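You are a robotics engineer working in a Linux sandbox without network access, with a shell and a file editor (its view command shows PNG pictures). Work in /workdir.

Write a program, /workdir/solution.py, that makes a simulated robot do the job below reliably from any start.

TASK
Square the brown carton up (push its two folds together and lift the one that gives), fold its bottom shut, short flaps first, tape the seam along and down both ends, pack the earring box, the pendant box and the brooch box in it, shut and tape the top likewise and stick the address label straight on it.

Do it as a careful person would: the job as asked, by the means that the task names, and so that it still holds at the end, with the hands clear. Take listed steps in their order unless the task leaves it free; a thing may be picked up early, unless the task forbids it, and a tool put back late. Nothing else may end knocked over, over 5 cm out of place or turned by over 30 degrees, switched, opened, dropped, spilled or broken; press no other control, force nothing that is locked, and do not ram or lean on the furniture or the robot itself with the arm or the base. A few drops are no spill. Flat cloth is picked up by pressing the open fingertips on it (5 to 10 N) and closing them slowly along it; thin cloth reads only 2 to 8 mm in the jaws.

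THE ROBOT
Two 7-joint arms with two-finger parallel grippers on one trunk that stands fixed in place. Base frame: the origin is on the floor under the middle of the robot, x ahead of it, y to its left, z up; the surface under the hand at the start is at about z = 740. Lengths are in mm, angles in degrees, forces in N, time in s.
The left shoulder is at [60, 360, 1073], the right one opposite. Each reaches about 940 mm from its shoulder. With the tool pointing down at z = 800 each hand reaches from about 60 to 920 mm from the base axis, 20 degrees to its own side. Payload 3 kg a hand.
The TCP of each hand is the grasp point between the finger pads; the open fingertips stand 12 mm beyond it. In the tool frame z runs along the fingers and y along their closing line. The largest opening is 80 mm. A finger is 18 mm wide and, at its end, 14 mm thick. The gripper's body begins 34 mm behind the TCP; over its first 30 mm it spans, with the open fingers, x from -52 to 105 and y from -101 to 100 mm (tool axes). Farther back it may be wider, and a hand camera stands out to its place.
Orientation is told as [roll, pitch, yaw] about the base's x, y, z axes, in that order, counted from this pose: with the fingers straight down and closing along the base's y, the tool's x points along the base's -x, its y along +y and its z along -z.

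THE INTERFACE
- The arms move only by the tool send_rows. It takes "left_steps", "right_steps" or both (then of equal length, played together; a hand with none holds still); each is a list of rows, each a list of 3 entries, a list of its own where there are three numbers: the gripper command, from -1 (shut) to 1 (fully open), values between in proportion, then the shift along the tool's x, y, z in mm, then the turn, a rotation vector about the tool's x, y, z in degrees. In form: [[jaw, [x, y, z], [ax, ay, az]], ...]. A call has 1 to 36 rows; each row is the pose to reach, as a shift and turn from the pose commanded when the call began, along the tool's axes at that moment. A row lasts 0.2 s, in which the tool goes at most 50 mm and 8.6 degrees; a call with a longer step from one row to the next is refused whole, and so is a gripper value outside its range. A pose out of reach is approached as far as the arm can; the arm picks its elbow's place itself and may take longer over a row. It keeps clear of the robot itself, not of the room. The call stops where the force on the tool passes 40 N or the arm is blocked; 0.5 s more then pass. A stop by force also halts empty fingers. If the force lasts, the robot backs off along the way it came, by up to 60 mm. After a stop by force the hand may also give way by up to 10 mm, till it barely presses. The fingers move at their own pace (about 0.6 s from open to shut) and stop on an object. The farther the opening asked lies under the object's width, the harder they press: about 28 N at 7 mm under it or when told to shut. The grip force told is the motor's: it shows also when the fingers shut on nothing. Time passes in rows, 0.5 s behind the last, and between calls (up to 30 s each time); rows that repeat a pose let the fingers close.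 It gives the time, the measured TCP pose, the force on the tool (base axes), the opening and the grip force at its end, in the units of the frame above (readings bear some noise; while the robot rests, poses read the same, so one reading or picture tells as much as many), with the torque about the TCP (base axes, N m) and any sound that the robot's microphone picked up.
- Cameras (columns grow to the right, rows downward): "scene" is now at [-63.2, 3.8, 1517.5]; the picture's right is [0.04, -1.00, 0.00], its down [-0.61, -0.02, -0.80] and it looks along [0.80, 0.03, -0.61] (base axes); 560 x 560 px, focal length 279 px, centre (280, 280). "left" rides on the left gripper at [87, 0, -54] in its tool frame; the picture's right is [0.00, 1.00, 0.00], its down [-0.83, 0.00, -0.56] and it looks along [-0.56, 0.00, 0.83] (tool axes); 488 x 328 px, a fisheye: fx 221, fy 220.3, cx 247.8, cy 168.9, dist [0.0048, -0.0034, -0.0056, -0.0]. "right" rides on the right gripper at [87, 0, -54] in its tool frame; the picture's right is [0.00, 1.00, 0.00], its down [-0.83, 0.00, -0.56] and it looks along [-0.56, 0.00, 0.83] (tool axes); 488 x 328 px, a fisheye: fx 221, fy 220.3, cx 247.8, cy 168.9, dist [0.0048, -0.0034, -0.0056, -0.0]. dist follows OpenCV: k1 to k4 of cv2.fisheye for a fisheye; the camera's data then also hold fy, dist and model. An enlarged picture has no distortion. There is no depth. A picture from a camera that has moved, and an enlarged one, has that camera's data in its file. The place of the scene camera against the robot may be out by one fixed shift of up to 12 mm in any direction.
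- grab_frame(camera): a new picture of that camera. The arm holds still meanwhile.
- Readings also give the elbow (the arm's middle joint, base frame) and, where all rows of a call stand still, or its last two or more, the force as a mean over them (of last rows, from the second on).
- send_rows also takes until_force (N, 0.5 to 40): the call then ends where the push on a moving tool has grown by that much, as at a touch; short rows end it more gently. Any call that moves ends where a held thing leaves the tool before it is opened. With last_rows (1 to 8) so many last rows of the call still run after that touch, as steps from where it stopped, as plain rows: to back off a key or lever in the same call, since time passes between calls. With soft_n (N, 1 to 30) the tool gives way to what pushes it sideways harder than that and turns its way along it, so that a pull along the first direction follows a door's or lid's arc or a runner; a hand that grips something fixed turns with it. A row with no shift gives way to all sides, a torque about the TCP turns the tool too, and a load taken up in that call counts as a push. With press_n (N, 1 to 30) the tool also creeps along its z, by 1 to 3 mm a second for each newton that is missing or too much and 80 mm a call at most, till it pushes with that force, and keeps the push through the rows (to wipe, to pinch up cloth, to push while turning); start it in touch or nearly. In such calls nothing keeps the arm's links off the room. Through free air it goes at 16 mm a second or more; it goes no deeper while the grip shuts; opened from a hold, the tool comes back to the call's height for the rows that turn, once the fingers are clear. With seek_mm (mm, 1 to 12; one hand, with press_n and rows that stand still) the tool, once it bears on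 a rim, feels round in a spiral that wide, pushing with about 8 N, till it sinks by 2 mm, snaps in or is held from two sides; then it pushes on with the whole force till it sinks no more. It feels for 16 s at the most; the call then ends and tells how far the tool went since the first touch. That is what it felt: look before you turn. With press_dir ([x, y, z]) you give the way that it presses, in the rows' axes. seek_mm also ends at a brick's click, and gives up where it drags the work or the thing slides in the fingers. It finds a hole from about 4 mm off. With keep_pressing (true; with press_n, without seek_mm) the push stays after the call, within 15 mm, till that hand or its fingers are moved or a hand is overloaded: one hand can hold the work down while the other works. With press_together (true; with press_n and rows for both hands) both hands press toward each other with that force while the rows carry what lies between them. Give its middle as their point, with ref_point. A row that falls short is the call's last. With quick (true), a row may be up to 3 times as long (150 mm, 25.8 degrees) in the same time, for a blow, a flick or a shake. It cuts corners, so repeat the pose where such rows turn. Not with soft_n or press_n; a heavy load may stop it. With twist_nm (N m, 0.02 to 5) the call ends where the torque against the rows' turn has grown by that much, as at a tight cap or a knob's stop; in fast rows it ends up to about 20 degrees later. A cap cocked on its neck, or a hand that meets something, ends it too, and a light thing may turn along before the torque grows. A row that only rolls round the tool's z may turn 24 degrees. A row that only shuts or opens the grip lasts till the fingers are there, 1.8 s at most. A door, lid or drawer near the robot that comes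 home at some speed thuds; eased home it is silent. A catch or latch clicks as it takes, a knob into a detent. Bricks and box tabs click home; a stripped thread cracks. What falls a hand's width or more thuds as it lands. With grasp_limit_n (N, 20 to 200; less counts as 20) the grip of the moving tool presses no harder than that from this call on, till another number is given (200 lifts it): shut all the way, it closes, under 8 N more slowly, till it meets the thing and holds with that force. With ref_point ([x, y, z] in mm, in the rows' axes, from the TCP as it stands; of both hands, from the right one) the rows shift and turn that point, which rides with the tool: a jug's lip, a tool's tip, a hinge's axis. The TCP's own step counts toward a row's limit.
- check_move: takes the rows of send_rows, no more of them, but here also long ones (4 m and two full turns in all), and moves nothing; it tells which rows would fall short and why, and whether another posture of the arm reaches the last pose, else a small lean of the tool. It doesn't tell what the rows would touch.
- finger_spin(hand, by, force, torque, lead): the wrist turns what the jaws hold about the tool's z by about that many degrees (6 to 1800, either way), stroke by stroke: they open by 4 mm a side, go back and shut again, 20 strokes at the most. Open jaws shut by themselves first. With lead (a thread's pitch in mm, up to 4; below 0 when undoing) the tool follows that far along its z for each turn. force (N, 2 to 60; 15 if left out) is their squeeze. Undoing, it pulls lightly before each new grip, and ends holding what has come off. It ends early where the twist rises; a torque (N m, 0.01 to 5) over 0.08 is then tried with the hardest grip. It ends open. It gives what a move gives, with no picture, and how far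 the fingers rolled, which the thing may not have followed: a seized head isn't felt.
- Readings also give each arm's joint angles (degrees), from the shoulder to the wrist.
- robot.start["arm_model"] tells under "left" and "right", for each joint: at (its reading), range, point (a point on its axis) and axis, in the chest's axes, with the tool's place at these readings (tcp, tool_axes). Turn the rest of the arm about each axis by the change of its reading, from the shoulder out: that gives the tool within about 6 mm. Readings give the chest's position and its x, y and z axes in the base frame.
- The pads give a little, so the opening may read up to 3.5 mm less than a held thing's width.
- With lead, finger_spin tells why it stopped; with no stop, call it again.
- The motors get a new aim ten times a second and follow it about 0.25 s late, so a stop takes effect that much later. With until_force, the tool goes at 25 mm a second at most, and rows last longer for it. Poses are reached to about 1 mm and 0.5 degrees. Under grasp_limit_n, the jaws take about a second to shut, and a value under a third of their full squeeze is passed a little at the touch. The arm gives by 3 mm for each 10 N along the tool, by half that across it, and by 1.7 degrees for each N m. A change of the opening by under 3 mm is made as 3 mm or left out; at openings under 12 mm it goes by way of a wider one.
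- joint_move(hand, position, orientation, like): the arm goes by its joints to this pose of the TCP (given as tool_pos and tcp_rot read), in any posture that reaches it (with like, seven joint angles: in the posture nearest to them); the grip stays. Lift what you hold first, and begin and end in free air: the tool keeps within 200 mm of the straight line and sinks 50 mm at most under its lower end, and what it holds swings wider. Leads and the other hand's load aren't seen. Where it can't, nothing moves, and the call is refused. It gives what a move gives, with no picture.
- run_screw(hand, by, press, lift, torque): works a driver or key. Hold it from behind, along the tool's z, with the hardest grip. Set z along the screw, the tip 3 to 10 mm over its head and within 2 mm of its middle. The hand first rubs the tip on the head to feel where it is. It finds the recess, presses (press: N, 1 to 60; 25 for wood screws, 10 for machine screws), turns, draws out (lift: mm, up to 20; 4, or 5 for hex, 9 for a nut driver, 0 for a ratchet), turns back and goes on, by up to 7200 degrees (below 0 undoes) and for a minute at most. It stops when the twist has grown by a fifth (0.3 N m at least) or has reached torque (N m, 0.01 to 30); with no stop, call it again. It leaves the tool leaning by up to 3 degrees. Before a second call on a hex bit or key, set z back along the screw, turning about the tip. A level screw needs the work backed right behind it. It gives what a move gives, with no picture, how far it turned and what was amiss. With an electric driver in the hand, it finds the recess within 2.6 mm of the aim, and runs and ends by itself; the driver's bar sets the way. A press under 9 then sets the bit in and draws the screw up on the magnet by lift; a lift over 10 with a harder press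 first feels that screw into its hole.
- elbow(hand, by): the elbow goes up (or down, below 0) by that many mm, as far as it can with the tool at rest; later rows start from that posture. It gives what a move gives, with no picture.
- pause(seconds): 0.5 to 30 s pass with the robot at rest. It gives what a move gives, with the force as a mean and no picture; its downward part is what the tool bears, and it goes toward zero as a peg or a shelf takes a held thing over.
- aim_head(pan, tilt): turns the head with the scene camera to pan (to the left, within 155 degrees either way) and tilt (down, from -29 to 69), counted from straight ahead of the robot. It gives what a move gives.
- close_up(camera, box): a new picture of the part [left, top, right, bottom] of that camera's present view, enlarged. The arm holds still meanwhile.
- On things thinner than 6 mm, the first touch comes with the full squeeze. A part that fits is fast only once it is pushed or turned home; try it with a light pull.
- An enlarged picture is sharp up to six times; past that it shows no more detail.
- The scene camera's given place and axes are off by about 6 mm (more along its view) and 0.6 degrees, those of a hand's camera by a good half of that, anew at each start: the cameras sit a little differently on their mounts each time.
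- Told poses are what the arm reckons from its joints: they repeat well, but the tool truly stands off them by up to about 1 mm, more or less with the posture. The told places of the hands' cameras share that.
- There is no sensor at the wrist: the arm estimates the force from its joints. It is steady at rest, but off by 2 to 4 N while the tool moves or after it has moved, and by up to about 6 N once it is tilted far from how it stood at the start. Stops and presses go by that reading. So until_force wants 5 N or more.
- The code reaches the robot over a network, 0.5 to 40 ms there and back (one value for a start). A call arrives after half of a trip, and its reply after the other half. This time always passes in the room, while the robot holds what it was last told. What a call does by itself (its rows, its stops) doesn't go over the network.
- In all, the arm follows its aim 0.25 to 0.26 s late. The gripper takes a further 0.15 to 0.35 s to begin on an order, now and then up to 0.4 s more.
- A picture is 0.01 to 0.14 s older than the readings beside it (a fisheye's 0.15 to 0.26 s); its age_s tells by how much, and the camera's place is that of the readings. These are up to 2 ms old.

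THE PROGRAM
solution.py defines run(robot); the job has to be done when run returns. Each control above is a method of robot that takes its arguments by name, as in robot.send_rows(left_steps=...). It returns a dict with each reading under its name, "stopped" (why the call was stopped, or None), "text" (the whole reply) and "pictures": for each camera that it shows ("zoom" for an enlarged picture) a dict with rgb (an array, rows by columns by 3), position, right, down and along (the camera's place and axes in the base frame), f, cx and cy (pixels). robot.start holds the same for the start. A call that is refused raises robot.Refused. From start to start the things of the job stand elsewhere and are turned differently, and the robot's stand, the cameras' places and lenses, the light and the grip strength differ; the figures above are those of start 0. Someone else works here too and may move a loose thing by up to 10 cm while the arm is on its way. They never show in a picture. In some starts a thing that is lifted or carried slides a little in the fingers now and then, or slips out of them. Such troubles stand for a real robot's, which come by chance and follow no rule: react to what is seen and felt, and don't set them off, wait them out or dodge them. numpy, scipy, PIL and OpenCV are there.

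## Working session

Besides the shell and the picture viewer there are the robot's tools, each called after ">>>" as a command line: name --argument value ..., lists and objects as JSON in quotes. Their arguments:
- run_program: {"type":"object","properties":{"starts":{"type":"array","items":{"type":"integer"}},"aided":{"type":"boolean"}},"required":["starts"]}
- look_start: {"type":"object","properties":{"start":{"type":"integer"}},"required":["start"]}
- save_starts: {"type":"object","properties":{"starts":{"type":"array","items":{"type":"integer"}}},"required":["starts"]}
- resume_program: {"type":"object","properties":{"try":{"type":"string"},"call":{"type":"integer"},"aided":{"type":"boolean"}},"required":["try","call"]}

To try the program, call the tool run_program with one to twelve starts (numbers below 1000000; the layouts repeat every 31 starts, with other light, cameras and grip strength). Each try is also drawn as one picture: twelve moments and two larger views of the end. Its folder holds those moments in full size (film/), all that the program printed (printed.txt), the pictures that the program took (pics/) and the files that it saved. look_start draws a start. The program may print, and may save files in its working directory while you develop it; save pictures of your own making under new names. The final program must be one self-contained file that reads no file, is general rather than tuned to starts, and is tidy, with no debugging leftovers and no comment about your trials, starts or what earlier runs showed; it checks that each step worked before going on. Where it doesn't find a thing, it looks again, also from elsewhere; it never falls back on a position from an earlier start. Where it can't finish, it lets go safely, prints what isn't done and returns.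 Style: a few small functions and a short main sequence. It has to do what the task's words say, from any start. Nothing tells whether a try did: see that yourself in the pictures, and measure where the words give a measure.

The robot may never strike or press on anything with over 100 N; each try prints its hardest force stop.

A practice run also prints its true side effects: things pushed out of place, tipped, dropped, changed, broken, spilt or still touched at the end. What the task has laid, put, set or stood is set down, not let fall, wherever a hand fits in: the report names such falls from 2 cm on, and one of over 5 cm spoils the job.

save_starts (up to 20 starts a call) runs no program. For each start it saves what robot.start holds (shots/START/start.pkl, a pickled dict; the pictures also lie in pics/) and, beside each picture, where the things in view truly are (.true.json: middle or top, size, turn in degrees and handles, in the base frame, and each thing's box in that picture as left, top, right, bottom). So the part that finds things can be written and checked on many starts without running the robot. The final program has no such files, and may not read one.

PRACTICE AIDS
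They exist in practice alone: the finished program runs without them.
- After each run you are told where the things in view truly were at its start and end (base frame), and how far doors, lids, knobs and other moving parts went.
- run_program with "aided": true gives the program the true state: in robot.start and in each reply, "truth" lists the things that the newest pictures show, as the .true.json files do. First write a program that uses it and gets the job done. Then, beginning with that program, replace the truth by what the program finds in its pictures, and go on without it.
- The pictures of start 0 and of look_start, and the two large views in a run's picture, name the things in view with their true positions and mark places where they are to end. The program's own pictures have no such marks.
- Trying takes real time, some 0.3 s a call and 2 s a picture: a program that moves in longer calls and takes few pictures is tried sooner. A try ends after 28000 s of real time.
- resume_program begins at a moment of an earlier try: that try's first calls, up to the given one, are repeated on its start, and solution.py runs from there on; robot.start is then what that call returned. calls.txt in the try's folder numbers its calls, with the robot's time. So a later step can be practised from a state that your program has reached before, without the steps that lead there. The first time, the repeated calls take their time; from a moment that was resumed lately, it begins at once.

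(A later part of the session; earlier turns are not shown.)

```bash
cd /workdir && cat dev/p3_box.py dev/p4_job.py
```

```text
# ------------------------------------------------------------------- boxes

CUBE_EDGES = np.array([p for p in product(np.linspace(-1, 1, 7), repeat=3) if np.sort(np.abs(p))[1] == 1])
PULLS = (0, 10), (2, 10), (0, 42), (1, 35), (3, 35)     # the camera's quarter and the fingers' tilt


def box_shape(name, at):
    size = BOXES[name].size
    return cuboid_shape(size, TABLE + size[2], *at)


def feeder_shape(label):
    return np.vstack([cuboid_shape(size, FEEDER_TOP, *(label.O + label.X * behind)[:2], bearing(label.X))
                      for size, behind in (((122, 120, 75), 26), ((114, 76, 20), 0))])


def region(x0, x1, y0, y1, top=TABLE + 30):
    return cuboid_shape((x1 - x0, y1 - y0, 300), top, (x0 + x1) / 2, (y0 + y1) / 2, 0)


def gap(one, other):
    """The least distance between two shapes up to 20 mm, below 0 where they overlap."""
    other = other[(distance(other, one[:, 3]).T < np.linalg.norm(one[:, 4], axis=1) + 20).any(axis=1)]
    return min(distance(a, (CUBE_EDGES * b[:, None, 4] @ b[:, :3] + b[:, None, 3]).reshape(-1, 3)).min(initial=20)
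               for a, b in ((one, other), (other, one)))


def on_box(name, at, grip, slack=22, up=0):
    """The hand's pose at a box, its fingers slack mm wider than the box."""
    size, camera = BOXES[name].size, heading(at[2] + 90 * grip.quarter)
    return Pose(vec(*at[:2], TABLE + size[2] + up - grip.depth),
                axes(leaning(camera, grip.tilt), camera), size[1 - grip.quarter % 2] + slack)


def within_reach(hand, pose):
    wrist = pose.p - pose.R[:, 2] * 210 - vec(60, SIDE[hand] * 360, 1073)
    twist = SIDE[hand] * (swing_and_twist(hand, pose.R)[3] - bearing(wrist))
    return np.linalg.norm(wrist) < 785 and -15 < twist < 280


def possible(name, at, grips, obstacles):
    """Those of the grips that the box fits into, that are within reach and that touch nothing else."""
    for grip in grips:
        pose = on_box(name, at, grip)
        if pose.jaw <= 80 and within_reach(grip.hand, pose):
            shapes = [hand_shape(pose), hand_shape(shifted(pose, UP * 50)), moved(box_shape(name, at), np.eye(3), UP * 50)]
            if gap(np.vstack(shapes), obstacles) > 6:
                yield grip


def pulling(name, at, grip, up):
    """Shut fingers that lean away from their shoulder, their tips up mm over the box's lid."""
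    away = bearing(at[:2] - (60, SIDE[grip.hand] * 360))
    R = axes(leaning(heading(away), grip.tilt), heading(away + 90 * grip.quarter))
    lowest = vec(-9, -13.5, -12) * np.sign(R[2].round(2))
    return Pose(vec(*at[:2], TABLE + BOXES[name].size[2] + up) - heading(away) * 12 - R @ lowest, R, 0)


class Places:
    """Where the carton is worked on: far enough onto the table not to tip, and within both hands' reach."""

    def __init__(self, table, gun):
        x, further = table.front + 100, table.front - 530
        y = max(-180 + .8 * further, (gun.p - gun.R[:, 0] * 77 + gun.R[:, 1] * 25)[1] + 347)
        self.flat = place(x - 10, y, -90)
        self.across = place(x + 10, y, -90, RIM_BOTTOM_UP)
        self.ahead = partial(place, x, y, -4 - further / 6)
        self.packing = place(x - 38, -98 + 1.4 * further, -90, RIM_UPRIGHT)

    def packing_zone(self):
        x, y, _ = self.packing.O
        return region(0, x + 85, y - 145, y + 115)

    def work_zone(self, flat):
        """What has to be free of boxes: the way of the flat carton, the work places and the left hand's room."""
        x, y, _ = self.flat.O
        ways = [lying_shape(at, flat.O[1] + (y - flat.O[1]) * k, bearing(flat.X) * (1 - k) - 90 * k)
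                for at, k in ((flat.O[0], 0), (x, 0), (x, .5))]
        lean = self.ahead().Y[0]
        return np.vstack([*ways, region(0, x + 145, -600, y + 125), region(0, x + 110 + 180 * lean, y, y + 200),
                          region(0, x + 60, y, y + 250), region(0, self.packing.O[0] + 145, y, self.packing.O[1] + 145)])


class Layout:
    """Plans how to get the boxes out of a zone and to where they can be picked up for packing."""

    def __init__(self, arms, table, feeder, carton, packing, zone):
        self.arms, self.table, self.zone = arms, table, zone
        fixed = [feeder, region(table.front + 400, 1200, -600, 600, 1000)]
        self.now = np.vstack([*fixed, carton])
        self.later = np.vstack([*fixed, standing_shape(RIM_UPRIGHT, *packing.O[:2], -90, -46, 0, -46, 0)])

    def packing_grips(self, name, boxes):
        order = list(BOXES)
        rest = [box_shape(other, boxes[other]) for other in order[order.index(name) + 1:] if other in boxes]
        grips = [Grip(LEFT, quarter, PACKING_TILT, 4 if order.index(name) else 0) for quarter in (0, 2, 1, 3)]
        return possible(name, boxes[name], grips, np.vstack([self.later, *rest]))

    def fault(self, name, boxes):
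        """Counts 2 for a box in the zone, else 1 if it cannot be picked up for packing; 2 more if it is stuck there."""
        fault = 2 if gap(box_shape(name, boxes[name]), self.zone) < 0 else 1 - any(self.packing_grips(name, boxes))
        return fault + 2 * (fault and not any(self.carrying_grips(name, boxes)))

    def faults(self, boxes):
        return sum(self.fault(name, boxes) for name in boxes)

    def obstacles(self, name, boxes):
        return np.vstack([self.now] + [box_shape(*other) for other in boxes.items() if other[0] != name])

    def spots(self, name, boxes):
        """Free places and turns for a box, those with room about them and far to the left first."""
        front, left = self.table
        taken = np.vstack([self.obstacles(name, boxes), self.zone, region(0, 1200, left, 900), region(0, front, -600, 900)])
        grid = np.array([(x, y, TABLE + 15) for x in range(front + 40, 830, 10) for y in range(left - 40, -60, -10)])
        room = distance(taken, grid).min(axis=1)
        for n in np.argsort(-np.minimum(room, 42) - grid[:, 1] / 20 + grid[:, 0] / 200):
            turned = (vec(*grid[n, :2], yaw) for yaw in (0, 90, 180, 270, 45, 135, 225, 315) if room[n] > 32)
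            yield from (at for at in turned if gap(box_shape(name, at), taken) > 10)

    def carrying_grips(self, name, boxes):
        grips = [Grip(hand, quarter, tilt, 6 - tilt / 8) for hand, tilt, quarter in product(SIDE, (0, 25, 45), range(4))]
        return possible(name, boxes[name], grips, self.obstacles(name, boxes))

    def carries(self, boxes, perfect):
        """Each box, grip and new place that lessen the faults, or leave none that the box has a part in."""
        faults = self.faults(boxes)
        for name in sorted(boxes, key=lambda name: -BOXES[name].size[0]):
            grips = list(self.carrying_grips(name, boxes))
            without = self.faults({other: at for other, at in boxes.items() if other != name})
            for to in self.spots(name, boxes) if grips and without < faults else ():
                for grip in possible(name, to, grips, self.obstacles(name, boxes)):
                    if self.faults({**boxes, name: to}) > (without if perfect else faults - 1):
                        break
                    yield carry_box, name, grip, to, [on_box(name, at, grip, up=up)
                                                      for at in (boxes[name], to) for up in (80, 0, 80)]

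    def pulls(self, boxes, names, most):
        """Each way to press on one of the named boxes and slide it that leaves at most so many faults, the best first."""
        found = []
        for far, name, way in product((70, 35), names, (150, 180, 120, 210, 90, 240)):
            path, obstacles = boxes[name] + np.linspace(0, far, 5)[:, None] * heading(way), self.obstacles(name, boxes)
            if (path[-1][0] > self.table.front + 50 and path[-1][1] < self.table.left - 50
                    and gap(np.vstack([box_shape(name, at) for at in path[1:]]), obstacles) > 2):
                faults = self.faults({**boxes, name: path[-1]})
                for (quarter, tilt), hand in product(PULLS if faults <= most else (), SIDE):
                    grip = Grip(hand, quarter, tilt, 0)
                    hands = [pulling(name, at, grip, 0) for at in path]
                    if within_reach(hand, hands[0]) and gap(np.vstack([*map(hand_shape, hands)]), obstacles) > 5:
                        found.append((faults, (pull_box, name, grip, path[-1], [shifted(hands[0], UP * 80), *hands])))
        yield from (pull for _, pull in sorted(found, key=lambda pull: pull[0]))

    def next_move(self, boxes):
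        """The best move that the arm can make, or None."""
        faults, walled_in = self.faults(boxes), [name for name, at in boxes.items() if self.fault(name, {name: at}) > 2]
        for kind in (self.pulls(boxes, walled_in, faults + 1), self.carries(boxes, True), self.carries(boxes, False),
                     self.pulls(boxes, boxes, faults - 1)) if faults else ():
            for move, name, grip, to, way in islice(kind, 25):
                if self.arms.reaches(grip.hand, way):
                    return move, name, grip, to
        return None


def take_box(arms, eyes, name, at, grip):
    """Looks again from just above the box, takes it and lifts it off the table."""
    arms.travel({grip.hand: on_box(name, at, grip, up=60)}, 980)
    at = eyes.box_below(grip.hand, name, at)
    pose = on_box(name, at, grip)
    take(arms, grip.hand, pose, pose.jaw - 24.5, pose.jaw - 23)


def carry_box(arms, eyes, name, at, grip, to):
    take_box(arms, eyes, name, at, grip)
    put_down(arms, grip.hand, on_box(name, to, grip), 870)


def pull_box(arms, eyes, name, at, grip, to):
    """Slides a box that no grip can get at along the table, under the fingertips."""
    arms.travel({grip.hand: pulling(name, at, grip, 50)}, 980)
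    eyes.box_below(grip.hand, name, at)
    arms.move({grip.hand: pulling(name, at, grip, 12)}, 15)
    arms.move({grip.hand: pulling(name, at, grip, -3)}, 3)
    arms.move({grip.hand: [pulling(name, to, grip, -3), pulling(name, to, grip, 40)]}, 8)


def lower_in(arms, carton, name, grip):
    """Stacks the held box in the middle of the carton, clear of the short flaps' sweep. The seam lies across."""
    floor = TABLE + CARD + sum(BOXES[other].size[2] for other in list(BOXES)[:list(BOXES).index(name)])
    at = vec(*(carton.O - carton.Y * 10)[:2], bearing(-carton.Y) - 90 * grip.quarter)

    def hand(bottom, slack=-2.5):
        return on_box(name, at, grip, slack, bottom - TABLE)
    arms.move({LEFT: arms.route(LEFT, hand(RIM_UPRIGHT + 40), RIM_UPRIGHT + 125)}, 25)
    arms.move({LEFT: hand(floor + 25)}, 10, until_force=12)
    arms.attempt({LEFT: hand(floor + 1.5)}, 4, until_force=10)
    arms.grip(LEFT, hand(floor, 14).jaw)
    arms.move({LEFT: hand(RIM_UPRIGHT + 60, 14)}, 12)


# --------------------------------------------------------------------- job

def near(carton, goal, mm, degrees):
    return np.linalg.norm(carton.O - goal.O) < mm and abs(wrap(bearing(carton.X) - bearing(goal.X), 180)) < degrees


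class Job:
    """The steps. Each begins and ends with the hands parked and the carton just seen."""

    def __init__(self, robot):
        self.arms = Arms(robot)
        self.eyes = Eyes(self.arms)
        self.carton = place(700, -200, -90)     # the middle of the first search
        self.angles = [2]                       # of its walls while it lies, then of its upper flaps
        self.places = None
        self.unpacked = list(BOXES)

    def do(self, step):
        """Tries a step until its checks hold."""
        for tries_left in range(4, -1, -1):
            try:
                return step()
            except (Stopped, self.arms.robot.Refused):
                self.let_go()
                if not tries_left:
                    raise
                self.look()

    def let_go(self):
        """Backs both hands off, puts what they carry back where it was and parks them."""
        arms = self.arms
        for hand in SIDE:
            if hand not in arms.source or arms.now[hand + '_gripper_force'] < 3 or arms.width(hand) < 10:
                arms.grip(hand, arms.width(hand) + 12)
            arms.attempt({hand: shifted(arms.aim[hand], UP * 30 - arms.aim[hand].R[:, 2] * 30)}, 8)
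        for hand, pose in list(arms.source.items()):
            put_down(arms, hand, pose, 1000)
        arms.park()

    def look(self, carton=None, angles=None):
        """Parks the hands and finds the carton, which is expected as given or as last seen."""
        self.arms.park()
        carton = carton or self.carton
        find = self.eyes.lying if carton.O[2] == TABLE else self.eyes.standing
        self.carton, self.angles = find(carton, self.angles if angles is None else angles)

    def look_round(self):
        self.look()
        check(self.eyes.calibrate(self.carton), 'the cameras do not agree')
        self.eyes.find_table()
        self.eyes.label()
        self.places = Places(self.eyes.table, self.eyes.gun())
        self.look()

    def arrange_boxes(self, zone):
        """Moves boxes until none is in the zone and each can be picked up for packing."""
        for _ in range(10):
            layout = Layout(self.arms, self.eyes.table, self.eyes.feeder, carton_shape(self.carton, self.angles),
                            self.places.packing, zone)
            boxes = self.eyes.boxes(self.unpacked)
            planned = layout.next_move(boxes)
            if not planned:
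                return layout, boxes
            move, name, grip, to = planned
            move(self.arms, self.eyes, name, boxes[name], grip, to)
            self.look()
        raise Stopped('the boxes do not come out of the way')

    def make_room(self):
        self.arrange_boxes(self.places.work_zone(self.carton if self.carton.O[2] == TABLE else self.places.flat))

    def bring_near(self):
        self.make_room()
        drag_flat(self.arms, self.carton, self.places.flat)
        self.look(self.places.flat)
        check(near(self.carton, self.places.flat, 20, 6), 'the flat carton does not follow the fingers')

    def open_up(self):
        self.make_room()
        if self.angles[0] < 15:
            raise_fold(self.arms, self.carton)
            self.look()
        check(self.angles[0] > 15, 'the fold does not rise')

    def square_up(self):
        if self.angles[0] < 58:
            break_creases(self.arms, self.carton, self.angles[0])
            self.look()
        check(self.angles[0] > 58, 'the walls spring back')

    def stand(self):
        self.make_room()
        stand_up(self.arms, self.carton, self.angles[0], self.places.across.O[:2])
        self.look(self.places.across, [0] * 4)

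    def shut_short_flaps(self):
        fold_short_flaps(self.arms, self.carton)
        self.look(None, [self.angles[0], 88, self.angles[2], 88])
        check(min(self.angles[1::2]) > 78, 'the short flaps spring back')

    def turn_to(self, goal):
        swivel(self.arms, self.carton, self.angles, goal)
        self.look(goal, [np.mean(self.angles[::2]), np.mean(self.angles[1::2])] * 2)
        check(near(self.carton, goal, 20, 6), 'the carton does not turn')

    def turn_seam_ahead(self):
        self.turn_to(self.places.ahead(self.carton.O[2]))

    def shut_long_flaps(self):
        fold_long_flaps(self.arms, self.carton, max(0, -min(self.angles[::2])))
        self.look(None, [42, 90, 42, 90])
        check(min(self.angles[::2]) > 33, 'the long flaps spring back')

    def tape(self):
        arms, home = self.arms, self.eyes.gun()
        aside = Pose(vec(620, home.p[1], 1000), DOWN, 0)
        take(arms, RIGHT, home, 0, 22)
        arms.move({RIGHT: aside}, 25)
        self.carton, self.angles = self.eyes.standing(self.carton, self.angles)
        hold_long_flaps(arms, self.carton)
        tape_seam(arms, self.carton)
        arms.move({RIGHT: aside}, 25)
        put_down(arms, RIGHT, home, 0)
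        arms.park()
        check(self.eyes.tape_length(self.carton) > 30, 'the tape does not run along the seam and down the end')
        self.look(None, [])

    def turn_upright(self):
        self.make_room()
        flip(self.arms, self.carton)
        self.look(self.carton._replace(O=vec(*self.carton.O[:2], RIM_UPRIGHT)), [0] * 4)

    def open_wide(self):
        spread_long_flaps(self.arms, self.carton)
        self.look(None, [-46, 0, -46, 0])
        check(max(self.angles[::2]) < -35, 'the long flaps spring back')

    def turn_for_packing(self):
        self.make_room()
        self.turn_to(self.places.packing)

    def pack(self, name):
        if not near(self.carton, self.places.packing, 20, 6):
            self.turn_for_packing()
        layout, boxes = self.arrange_boxes(self.places.packing_zone())
        grip = next(layout.packing_grips(name, boxes), None)
        if not grip:
            self.turn_seam_ahead()
            raise Stopped(f'the {name} cannot be got at')
        take_box(self.arms, self.eyes, name, boxes[name], grip)
        self.arms.shift(LEFT, UP * 190, 25)
        self.carton, self.angles = self.eyes.standing(self.carton, self.angles)
        lower_in(self.arms, self.carton, name, grip)
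        self.unpacked.remove(name)
        self.look()

    def put_label_on(self):
        if not self.eyes.label_on(self.carton):
            take_label(self.arms, self.eyes.label())
            lay_label(self.arms, self.carton)
            self.look()
            check(self.eyes.label_on(self.carton), 'the label is not on the carton')

    def press_label(self):
        label = self.eyes.label_on(self.carton)
        check(label, 'the label is not on the carton')
        dab_label(self.arms, label)
        self.look()
        label = self.eyes.label_on(self.carton)
        if not (label and near(label, self.carton, 60, 5)):
            raise Failed('the label does not lie straight on the carton')


def run(robot):
    job = Job(robot)
    shut = [job.shut_short_flaps, job.turn_seam_ahead, job.shut_long_flaps]
    stages = {'square the carton up': [job.look_round, job.bring_near, job.open_up, job.square_up, job.stand],
              'fold the bottom shut': shut,
              'tape the bottom': [job.tape],
              'pack the boxes': [job.turn_upright, job.open_wide, *(partial(job.pack, name) for name in BOXES)],
              'fold the top shut': shut,
              'tape the top': [job.tape],
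              'stick the label on': [job.put_label_on, job.press_label]}
    for n, steps in enumerate(stages.values()):
        try:
            for step in steps:
                job.do(step)
        except (Failed, robot.Refused) as trouble:
            print(f'Stopped because {trouble}. Not done:', ', '.join(list(stages)[n:]))
            with suppress(Failed, robot.Refused):
                job.let_go()
            return
    print('The carton is packed, taped and labelled.')
```

```bash
cd /workdir && cat dev/aid.py brief.py dev/t5.py dev/t7.py; ls runs | tail -30; ls dev shots | head -100
```

```text
# ------------------------------------------------------------ dev only
import json, pickle, sys, time
_LOG = open('log.txt', 'a')
def log(*a):
    _LOG.write(' '.join(str(x) for x in a) + '\n'); _LOG.flush()
np.set_printoptions(precision=1, suppress=True, linewidth=200)
_SH = {'bottom': 'b', 'top': 't', 'left': 'L', 'right': 'R', 'front': 'F', 'back': 'B', 'flap': '', 'wall': 'w', 'brown': '', 'carton': ''}
def truth(r):
    T = r.get('truth', []); T = T['things'] if isinstance(T, dict) else T
    return {t['name']: t for t in T}
class Counted:
    def __init__(s, robot): s._r = robot; s.n = 0; s.start = robot.start; s.Refused = robot.Refused; s.last = robot.start; s.heard = ''
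    def __getattr__(s, name):
        f = getattr(s._r, name)
        def g(**k):
            r = f(**k); s.n += 1
            if 'truth' in r: s.last = r
            s.heard += ''.join(l.replace('heard:', '') for l in r['text'].split('\n') if 'heard' in l)
            return r
        return g
_R = [None]; _KEPT = []; _SHARES = []
def state(arms):
    T = truth(arms.robot.last)
    a = ' '.join(sorted(''.join(_SH.get(w, w) for w in n.split()) + '=%d' % t['now'] for n, t in T.items() if 'now' in t and abs(t['now']) > 1.5 and not ('bottom' in n and abs(t['now'] - 90) < 1.5) and 'back wall' not in n and 'right wall' not in n))
    c = ['%s:%d,%d,%d/%d/%d' % (n[:3], *t['centre'], t['yaw'], t.get('tilt') or 0) for n, t in T.items() if n in ('brown carton', 'address label', 'red tape gun', *BOXES)]
    return ' '.join([*[f"{h[0]}F{arms.force(h).round().astype(int)}w{arms.width(h):.0f}".replace('  ', ' ').replace('[ ', '[') for h in SIDE], a, *c])
def after(owner, name):
    def deco(post):
        f = getattr(owner, name)
        def g(*a, **k):
            try: r = f(*a, **k)
            except Failed as e:
                post(e, *a, **k); raise
            post(r, *a, **k); return r
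        g.__name__ = name; setattr(owner, name, g)
    return deco
@after(Arms, 'attempt')
def _(r, arms, *a, **k):
    fr = sys._getframe(2)
    while fr.f_code.co_name in ('move', 'shift', 'travel', 'g', 'attempt'): fr = fr.f_back
    log('#%d' % arms.robot.n, '%s:%d' % (fr.f_code.co_name, fr.f_lineno - fr.f_code.co_firstlineno), state(arms), 'HEARD' + arms.robot.heard if arms.robot.heard else '', 'STOP ' + r if r else ''); arms.robot.heard = ''
def keep(eyes, camera, view):
    _KEPT.append(dict(n=eyes.robot.n, camera=camera, picture=view.picture, error=view.error.copy(), hand=None if camera == 'scene' else tuple(eyes.arms.measured(camera, eyes.arms.width(camera))), truth=truth(eyes.robot.last), told=[]))
after(Eyes, 'head')(lambda v, eyes, *a: keep(eyes, 'scene', v))
after(Eyes, 'hand')(lambda v, eyes, hand: keep(eyes, hand, v))
_refine = refine
def refine(*a, **k):
    r = _refine(*a, **k); _SHARES.append('%.2f' % r[1]); return r
def told(what, pose, rim=None):
    if not _KEPT: return
    T = _KEPT[-1]['truth']; err = ''; sh = ','.join(_SHARES); _SHARES.clear()
    if pose is None or isinstance(pose, Exception): return log('   see #%d' % _R[0].n, what, 'NONE', sh, pose)
    _KEPT[-1]['told'].append((what, pose, sh, rim))
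    t = T.get(what) or (T.get('brown carton') if what in ('lying', 'standing') else None)
    if t:
        c = vec(*t['centre'][:2]); yaw = t['yaw'] + 90 * (what in ('pendant box', 'address label'))
        if what == 'standing':
            n = heading(t['yaw'] + 90)[:2]; c = c + n * 76.75 * np.sign((pose[:2] - c) @ n)
        err = 'err %s' % np.r_[pose[:2] - c, wrap(pose[2] - yaw, 90 if 'ear' in what else 180)]
    log('   see #%d' % _R[0].n, _KEPT[-1]['camera'][0], what, pose.round().astype(int), sh, err)
def _pl(p, more=()): return np.r_[p.O[:2], bearing(p.X), list(more)]
def _bad(r): return r is None or isinstance(r, Exception)
after(Eyes, 'lying')(lambda r, *a: told('lying', r if _bad(r) else _pl(*r)))
after(Eyes, 'standing')(lambda r, e, g, *a: told('standing', r if _bad(r) else _pl(*r), g.O[2]))
after(Eyes, 'box')(lambda r, e, v, n: told(n, r))
after(Eyes, 'box_below')(lambda r, e, h, n, g: told(n, r))
after(Eyes, 'label')(lambda r, *a: told('address label', r if _bad(r) else _pl(r)))
after(Eyes, 'label_on')(lambda r, *a: told('address label', r if _bad(r) else _pl(r)))
after(Eyes, 'tape_length')(lambda r, *a: log('   tape', r))
after(Eyes, 'gun_below')(lambda r, *a: told('red tape gun', r if _bad(r) else np.r_[(r.p - r.R[:, 0] * 38 + np.cross(UP, -r.R[:, 0]) * 15.5)[:2], bearing(-r.R[:, 0])]))
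after(Eyes, 'calibrate')(lambda r, e, *a: (log('   calibrated', r, *_SHARES, *[x.round(1).tolist() for x in e.errors.values()]), _SHARES.clear()))
def dump():
    pickle.dump(_KEPT, open('views.pkl', 'wb'))
if 'Job' in globals():
    after(Layout, 'next_move')(lambda r, *a: log('   plan', r and (r[0].__name__, r[1], tuple(r[2]), r[3])))
    after(Job, 'look_round')(lambda r, j: log('   table', j.eyes.table, j.places and j.places.flat.O))
    _let_go = Job.let_go
    def let_go(job):
        log('TROUBLE', sys.exc_info()[1], state(job.arms)); job.eyes.head(vec(680, -100, 800), 450); _let_go(job)
    Job.let_go = let_go
    _do = Job.do
    def do(job, step):
        log('== #%d' % job.arms.robot.n, getattr(step, '__name__', None) or step.args, 't=%d' % job.arms.now['t'], time.strftime('%H:%M:%S')); return _do(job, step)
    Job.do = do
    _run = run
    def run(robot):
        _R[0] = Counted(robot)
        try: _run(_R[0])
        finally: log('== end', time.strftime('%H:%M:%S')); dump()
import sys,re
"""brief log: hides good sightings and quiet moves; -v REGEX shows more"""
args=sys.argv[1:]; extra=None
if args[0]=='-v': extra=args[1]; args=args[2:]
for d in args:
    print('#####',d); step=[]
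    def flush():
        if step: print(' '.join(step)); step.clear()
    for l in open(d+'/log.txt'):
        l=re.sub(r'  +',' ',l.rstrip()).replace('[ ','[')
        show=extra and re.search(extra,l)
        if l.startswith('=='):
            p=l.split(); step.append(p[1]+' '+re.sub(r"[(',]",'',p[2])+(' '+p[-1] if p[1] in('#0','end') else '')); continue
        m=re.match(r' see #\d+ \w (.*?) \[(.*?)\] ?([\d.,]*) ?(err \[(.*)\])?',l)
        if m and not show:
            e=[abs(float(x)) for x in m[5].split()] if m[5] else [0,0,0]; w=m[1]; sh=[float(x) for x in m[3].split(',') if x] or [1]
            lim={'standing':(6.5,2.5,.6),'lying':(3,1.5,.66),'red tape gun':(10,3,0)}.get(w,(3.6,2,.76))
            if (max(e[:2])<lim[0] and e[2]<lim[1] or 'lying' in w and '#2 ' in l) and max(sh)>=lim[2] and (len(sh)==1 or w not in('standing',)): continue
        if l.startswith('#') and not show:
            F=[abs(int(x)) for g in re.findall(r'F\[(.*?)\]',l) for x in g.split()]
            if max(F)<31 and not re.search('STOP|snap|thud|crack',l): continue
            if 'STOP' not in l and max(F)<31: l=l.split(' lF')[0]+' '+l[l.find('HEARD'):]
        if 'calibrated True' in l: l=l[:22]
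        flush(); print(l[:260])
    flush(); print(open(d+'/printed.txt').read()[-600:])
exec(open('/workdir/dev/vt.py').read())
E0 = [304,360,309,259,367,222,261,262,309,309,359,295,363,369,316,352,220,361,211,405,322,305,220,316,365,415,310,304,316,420,315]
ims = []
def draw(im, blocks, col):
    for b in blocks:
        pts = np.array([b[3] + (np.array(s) * b[4]) @ b[:3] for s in product((-1, 1), repeat=3)])
        h = cv2.convexHull(np.c_[450 - pts[:, 1], 1000 - pts[:, 0]].astype(np.int32) // 2); cv2.polylines(im, [h], True, col, 1)
class A:
    def reaches(s,*a): return True
for s in map(int, sys.argv[1:]) if sys.argv[1:] else range(31):
    T = layout(s); t0 = time.time(); table = Table(582 if s in (1,10,12,15,23,25) else 530, E0[s])
    ci = T['brown carton inside']; flat = place(*(vec(*ci['top'][:2], 0) + heading(ci['yaw'] + 90) * 45)[:2], ci['yaw'])
    L = T['address label']; label = place(*L['centre'][:2], L['yaw'] + 90, 815)
    boxes = {n: vec(*T[n]['centre'][:2], T[n]['yaw'] + 90 * (n == 'pendant box')) for n in BOXES}
    gy = T['red tape gun']['centre'][1] if 'red tape gun' in T else table.left - 304 - 541
    P = Places(table, Pose(vec(700, gy - 16, 769), DOWN, 0))
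    fixed = np.vstack([feeder_shape(label), lying_shape(*flat.O[:2], bearing(flat.X))])
    zone = P.work_zone(flat); out = []
    im = np.zeros((260, 400, 3), np.uint8); draw(im, zone, (60, 60, 60)); draw(im, fixed, (200, 150, 50)); draw(im, region(table.front, 1100, -600, table.left), (255,255,255))
    rs = np.random.RandomState(int(os.environ.get('SEED', 0)) * 100 + s)
    def disturb(carton):
        if 'SEED' not in os.environ: return
        for _ in range(30):
            n = list(boxes)[rs.randint(len(boxes))]; at = boxes[n] + heading(rs.uniform(0, 360)) * rs.uniform(30, 100) + (0, 0, rs.uniform(-15, 15))
            obs = np.vstack([feeder_shape(label), carton, region(table.front + 390, 1200, -600, 600), region(0, 1200, table.left, 900), region(0, table.front, -600, 900)] + [box_shape(*o) for o in boxes.items() if o[0] != n])
            if gap(box_shape(n, at), obs) > 8: boxes[n] = at; return
    disturb(lying_shape(*flat.O[:2], bearing(flat.X)))
    for n in boxes: draw(im, box_shape(n, boxes[n]), (255, 60, 60))
    def arrange(lay):
        for it in range(9):
            q = lay.next_move(boxes)
            if not q: break
            f, n, g, to = q; out.append('%s:%s%s%d' % (n[:3], 'PULL' * (f is pull_box), g.hand[0], g.tilt)); boxes[n] = to
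        f = [lay.fault(n, boxes) for n in boxes]
        if any(f): out.append('LEFT%s' % f)
    arrange(Layout(A(), table, feeder_shape(label), lying_shape(*flat.O[:2], bearing(flat.X)), P.packing, zone))
    for n in boxes: draw(im, box_shape(n, boxes[n]), (60, 255, 60))
    out.append('|'); arrange(Layout(A(), table, feeder_shape(label), lying_shape(*P.flat.O[:2], -90), P.packing, P.work_zone(P.flat)))
    for n in BOXES:
        if n[0] == 'e': disturb(standing_shape(RIM_UPRIGHT, *P.packing.O[:2], -90, -46, 0, -46, 0))
        out.append('|'); lay = Layout(A(), table, feeder_shape(label), standing_shape(RIM_UPRIGHT, *P.packing.O[:2], -90, -46, 0, -46, 0), P.packing, P.packing_zone()); arrange(lay)
        if lay.fault(n, boxes): out.append('FAIL')
        del boxes[n]
    cv2.putText(im, str(s), (360, 20), 0, .6, (255, 255, 255)); ims.append(im)
    print(s, int(P.flat.O[1]), *out, '%.0fs' % (time.time() - t0), flush=True)
sheet(ims, 3, 400) if len(ims) < 10 else sheet(ims, 5, 240)
exec(open('/workdir/dev/vt.py').read())
V=load(sys.argv[1])
print([(v['n'],v['camera'][0]) for v in V])
ims=[v['picture']['rgb'] for v in V if v['n'] in map(int,sys.argv[2:])]
sheet(ims,3,400)
038_start21
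039_start21
040_start21
041_start21
042_start21
043_start21
044_start21
045_start21
046_start21
047_start21
048_start21
049_start21
050_start21
051_start21
052_start21
053_start21
054_start21
055_start14
055_start6
055_start9
056_start21
057_start21
058_start1
058_start18
058_start6
058_start9
059_start32
059_start40
059_start49
059_start54
dev:
aid.py
base.py
e1.py
e10.py
e11.py
e12.py
e13.py
e14.py
e15.py
e16.py
e17.py
e18.py
e19.py
e2.py
e20.py
e3.py
e4.py
e5.py
e6.py
e7.py
e8.py
e9.py
flaps.py
gun.py
k1.py
k2.py
kin.py
log.txt
m1.py
m2.py
m3.py
m4.py
m5.py
p0_core.py
p1_see.py
p2_do.py
p3_box.py
p4_job.py
stub.py
t1.py
t10.py
t11.py
t12.py
t13.py
t2.py
t3.py
t4.py
t5.py
t6.py
t7.py
t8.py
t9.py
tools.py
v1.py
vis0.py
vt.py

shots:
0
1
10
11
12
13
14
15
16
17
18
19
2
20
21
22
23
24
25
26
27
28
29
3
30
4
5
6
7
8
9
```

```bash
cd /workdir && grep -nE "raise_fold|break_creases|drag_flat|TROUBLE|lying|==" runs/059_start49/log.txt | cut -c1-230 | head -60
```

```text
1:== #0 look_round t=0 16:09:12
3:   see #2 s lying [ 741 -305  -95    3] 0.38,0.84 err [11.3 -9.5 -0.2]
18:   see #30 s lying [ 732 -295  -95    2] 0.86 err [2.1 0.1 0.1]
20:== #30 bring_near t=51 16:09:58
36:   see #45 s lying [ 732 -295  -95    2] 0.85 err [2.1 0.3 0.1]
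52:   see #60 s lying [ 732 -295  -95    2] 0.85 err [2.1 0.1 0.1]
68:   see #76 s lying [ 732 -295  -95    2] 0.83 err [2.2 0.1 0.1]
73:#78 drag_flat:5 lF[1 0 0]w77 rF[-2 2 0]w60 Lw=2 bro:730,-295,742/-95/0 ear:766,161,755/-180/0 pen:597,161,754/90/0 bro:686,162,756/-1/0 add:856,11,815/-83/0  
74:#79 drag_flat:6 lF[1 0 0]w77 rF[-4 1 10]w60 Lw=2 bro:730,-295,742/-95/0 ear:766,161,755/-180/0 pen:597,161,754/90/0 bro:686,162,756/-1/0 add:856,11,815/-83/0  
75:#80 drag_flat:7 lF[1 0 -1]w77 rF[-3 -6 13]w60 Lw=2 bro:635,-181,742/-95/0 ear:766,161,755/-180/0 pen:597,161,754/90/0 bro:686,162,756/-1/0 add:856,11,815/-83/0  
76:#81 drag_flat:8 lF[1 0 -1]w77 rF[0 -1 -1]w60 Lw=2 bro:635,-181,742/-95/0 ear:766,161,755/-180/0 pen:597,161,754/90/0 bro:686,162,756/-1/0 add:856,11,815/-83/0  
78:   see #83 s lying [ 636 -180  -95    2] 0.90 err [1.2 0.9 0.1]
79:== #83 open_up t=176 16:11:43
84:#85 raise_fold:12 lF[0 1 -2]w77 rF[-1 -1 2]w79 Lw=2 bro:635,-181,742/-95/0 ear:766,161,755/-180/0 pen:597,161,754/90/0 bro:686,162,756/-1/0 add:856,11,815/-83/0  
85:#86 raise_fold:13 lF[0 1 -1]w77 rF[0 -1 1]w79 Lw=2 bro:635,-181,742/-95/0 ear:766,161,755/-180/0 pen:597,161,754/90/0 bro:686,162,756/-1/0 add:856,11,815/-83/0  
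86:#87 raise_fold:14 lF[-1 27 6]w78 rF[-2 -29  2]w79 Lw=2 bro:636,-180,742/-95/0 ear:766,161,755/-180/0 pen:597,161,754/90/0 bro:686,162,756/-1/0 add:856,11,815/-83/0  
87:#89 raise_fold:15 lF[3 5 5]w80 rF[1 -5 -1]w79 Lw=78 bro:635,-181,747/-95/2 ear:766,161,755/-180/0 pen:597,161,754/90/0 bro:686,162,756/-1/0 add:856,11,815/-83/0  
88:#90 raise_fold:16 lF[1 1 6]w80 rF[0 0 -1]w79 Lw=24 bro:635,-182,746/-95/2 ear:766,161,755/-180/0 pen:597,161,754/90/0 bro:686,162,756/-1/0 add:856,11,815/-83/0  
89:#91 raise_fold:17 lF[1 1 -3]w80 rF[-2 0 -1]w79 Lw=25 bro:635,-182,742/-95/0 ear:766,161,755/-180/0 pen:597,161,754/90/0 bro:686,162,756/-1/0 add:856,11,815/-83/0  
91:   see #93 s lying [ 637 -181  -95   25] 0.79 err [1.6 0.6 0.1]
92:== #93 square_up t=207 16:12:13
93:#94 break_creases:16 lF[0 0 -1]w80 rF[-1 1 -1]w36 Lw=25 bro:635,-182,742/-95/0 ear:766,161,755/-180/0 pen:597,161,754/90/0 bro:686,162,756/-1/0 add:856,11,815/-83/0  
94:#95 break_creases:17 lF[0 2 -1]w80 rF[-1 0 0]w36 Lw=24 bro:635,-181,742/-95/0 ear:766,161,755/-180/0 pen:597,161,754/90/0 bro:686,162,756/-1/0 add:856,11,815/-83/0  
95:#96 break_creases:18 lF[0 8 -1]w80 rF[-1 -5 1]w37 Lw=62 bro:638,-167,748/-95/3 ear:766,161,755/-180/0 pen:597,161,754/90/0 bro:686,162,756/-1/0 add:856,11,815/-83/0  STOP stopped in row 22 (left hand): the force on the tool pas
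96:TROUBLE a move was stopped: stopped in row 22 (left hand): the force on the tool passed its limit at 40 N (the readings are from after the stop); the commanded pose is now the measured one lF[0 8 -1]w80 rF[-1 -5 1]w37 Lw=62 bro
103:   see #106 s lying [ 641 -130  -94   24] 0.78 err [1.2 0.8 0.5]
104:#107 break_creases:16 lF[1 1 -1]w80 rF[-1 1 -2]w36 Lw=24 bro:640,-131,742/-95/0 ear:766,161,755/-180/0 pen:597,161,754/90/0 bro:686,162,756/-1/0 add:856,11,815/-83/0  
105:#108 break_creases:17 lF[0 1 0]w80 rF[-2 0 -2]w36 Lw=23 bro:640,-130,742/-95/0 ear:766,161,755/-180/0 pen:597,161,754/90/0 bro:686,162,756/-1/0 add:856,11,815/-83/0  
106:#109 break_creases:18 lF[-1 8 0]w80 rF[-2 -6 1]w37 Lw=58 bro:643,-115,749/-94/4 ear:766,161,755/-180/0 pen:597,161,754/90/0 bro:686,162,756/-1/0 add:856,11,815/-83/0  STOP stopped in row 22 (left hand): the force on the tool p
107:TROUBLE a move was stopped: stopped in row 22 (left hand): the force on the tool passed its limit at 40 N (the readings are from after the stop); the commanded pose is now the measured one lF[-1 8 0]w80 rF[-2 -6 1]w37 Lw=58 br
114:   see #118 s lying [646 -77 -94  21] 0.75 err [ 0.9  0.2 -0.1]
115:#119 break_creases:16 lF[2 1 -2]w80 rF[-1 0 -1]w36 Lw=21 bro:645,-77,742/-94/0 ear:766,161,755/-180/0 pen:597,161,754/90/0 bro:686,162,756/-1/0 add:856,11,815/-83/0  
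116:#120 break_creases:17 lF[1 1 -1]w80 rF[-1 0 0]w36 Lw=20 bro:645,-77,742/-94/0 ear:766,161,755/-180/0 pen:597,161,754/90/0 bro:686,162,756/-1/0 add:856,11,815/-83/0  
117:#121 break_creases:18 lF[-1 5 1]w80 rF[-1 -2 0]w36 Lw=63 bro:648,-65,746/-94/2 ear:766,161,755/-180/0 pen:597,161,754/90/0 bro:688,166,756/-2/0 add:856,11,815/-83/0  STOP stopped in row 23 (left hand): the force on the tool pa
118:TROUBLE a move was stopped: stopped in row 23 (left hand): the force on the tool passed its limit at 40 N (the readings are from after the stop); the commanded pose is now the measured one lF[-1 5 1]w80 rF[-1 -2 0]w36 Lw=63 br
125:   see #131 s lying [651 -26 -94  25] 0.71 err [0.1 0.1 0.3]
126:#132 break_creases:16 lF[-1 1 -1]w80 rF[-2 1 -1]w36 Lw=24 bro:651,-26,742/-94/0 ear:766,161,755/-180/0 pen:597,161,754/90/0 bro:688,166,756/-2/0 add:856,11,815/-83/0  
127:#133 break_creases:17 lF[0 1 0]w80 rF[-1 0 0]w36 Lw=23 bro:651,-26,742/-94/0 ear:766,161,755/-180/0 pen:597,161,754/90/0 bro:688,166,756/-2/0 add:856,11,815/-83/0  
128:#134 break_creases:18 lF[0 4 4]w80 rF[-1 -3 0]w36 Lw=41 bro:654,-4,757/-93/8 ear:766,161,755/-180/0 pen:597,161,754/90/0 bro:688,167,756/-2/0 add:856,11,815/-83/0  STOP stopped in row 19 (left hand): the force on the tool pass
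129:TROUBLE a move was stopped: stopped in row 19 (left hand): the force on the tool passed its limit at 44 N (the readings are from after the stop); the commanded pose is now the measured one lF[0 4 4]w80 rF[-1 -3 0]w36 Lw=41 bro
136:   see #142 s lying [654   3 -93  24] 0.71 err [0.8 0.1 0.3]
137:#143 break_creases:16 lF[0 -2 14]w80 rF[-1 0 0]w36 Lw=23 bro:653,3,742/-93/0 ear:766,161,755/-180/0 pen:597,160,754/90/0 bro:692,176,756/4/0 add:856,11,815/-83/0  
138:#144 break_creases:17 lF[-1 3 4]w80 rF[0 0 -1]w36 Lw=23 bro:653,3,742/-93/0 ear:766,161,755/-180/0 pen:596,160,754/90/0 bro:692,176,756/4/0 add:856,11,815/-83/0  STOP stopped in row 6 (left hand): the force on the tool passed 
139:TROUBLE a move was stopped: stopped in row 6 (left hand): the force on the tool passed its limit at 45 N (the readings are from after the stop); the commanded pose is now the measured one lF[-1 3 4]w80 rF[0 0 -1]w36 Lw=23 bro:
145:TROUBLE a move was stopped: stopped in row 6 (left hand): the force on the tool passed its limit at 45 N (the readings are from after the stop); the commanded pose is now the measured one lF[0 1 -2]w80 rF[0 1 -1]w78 Lw=23 bro:
151:== end 16:13:52
```

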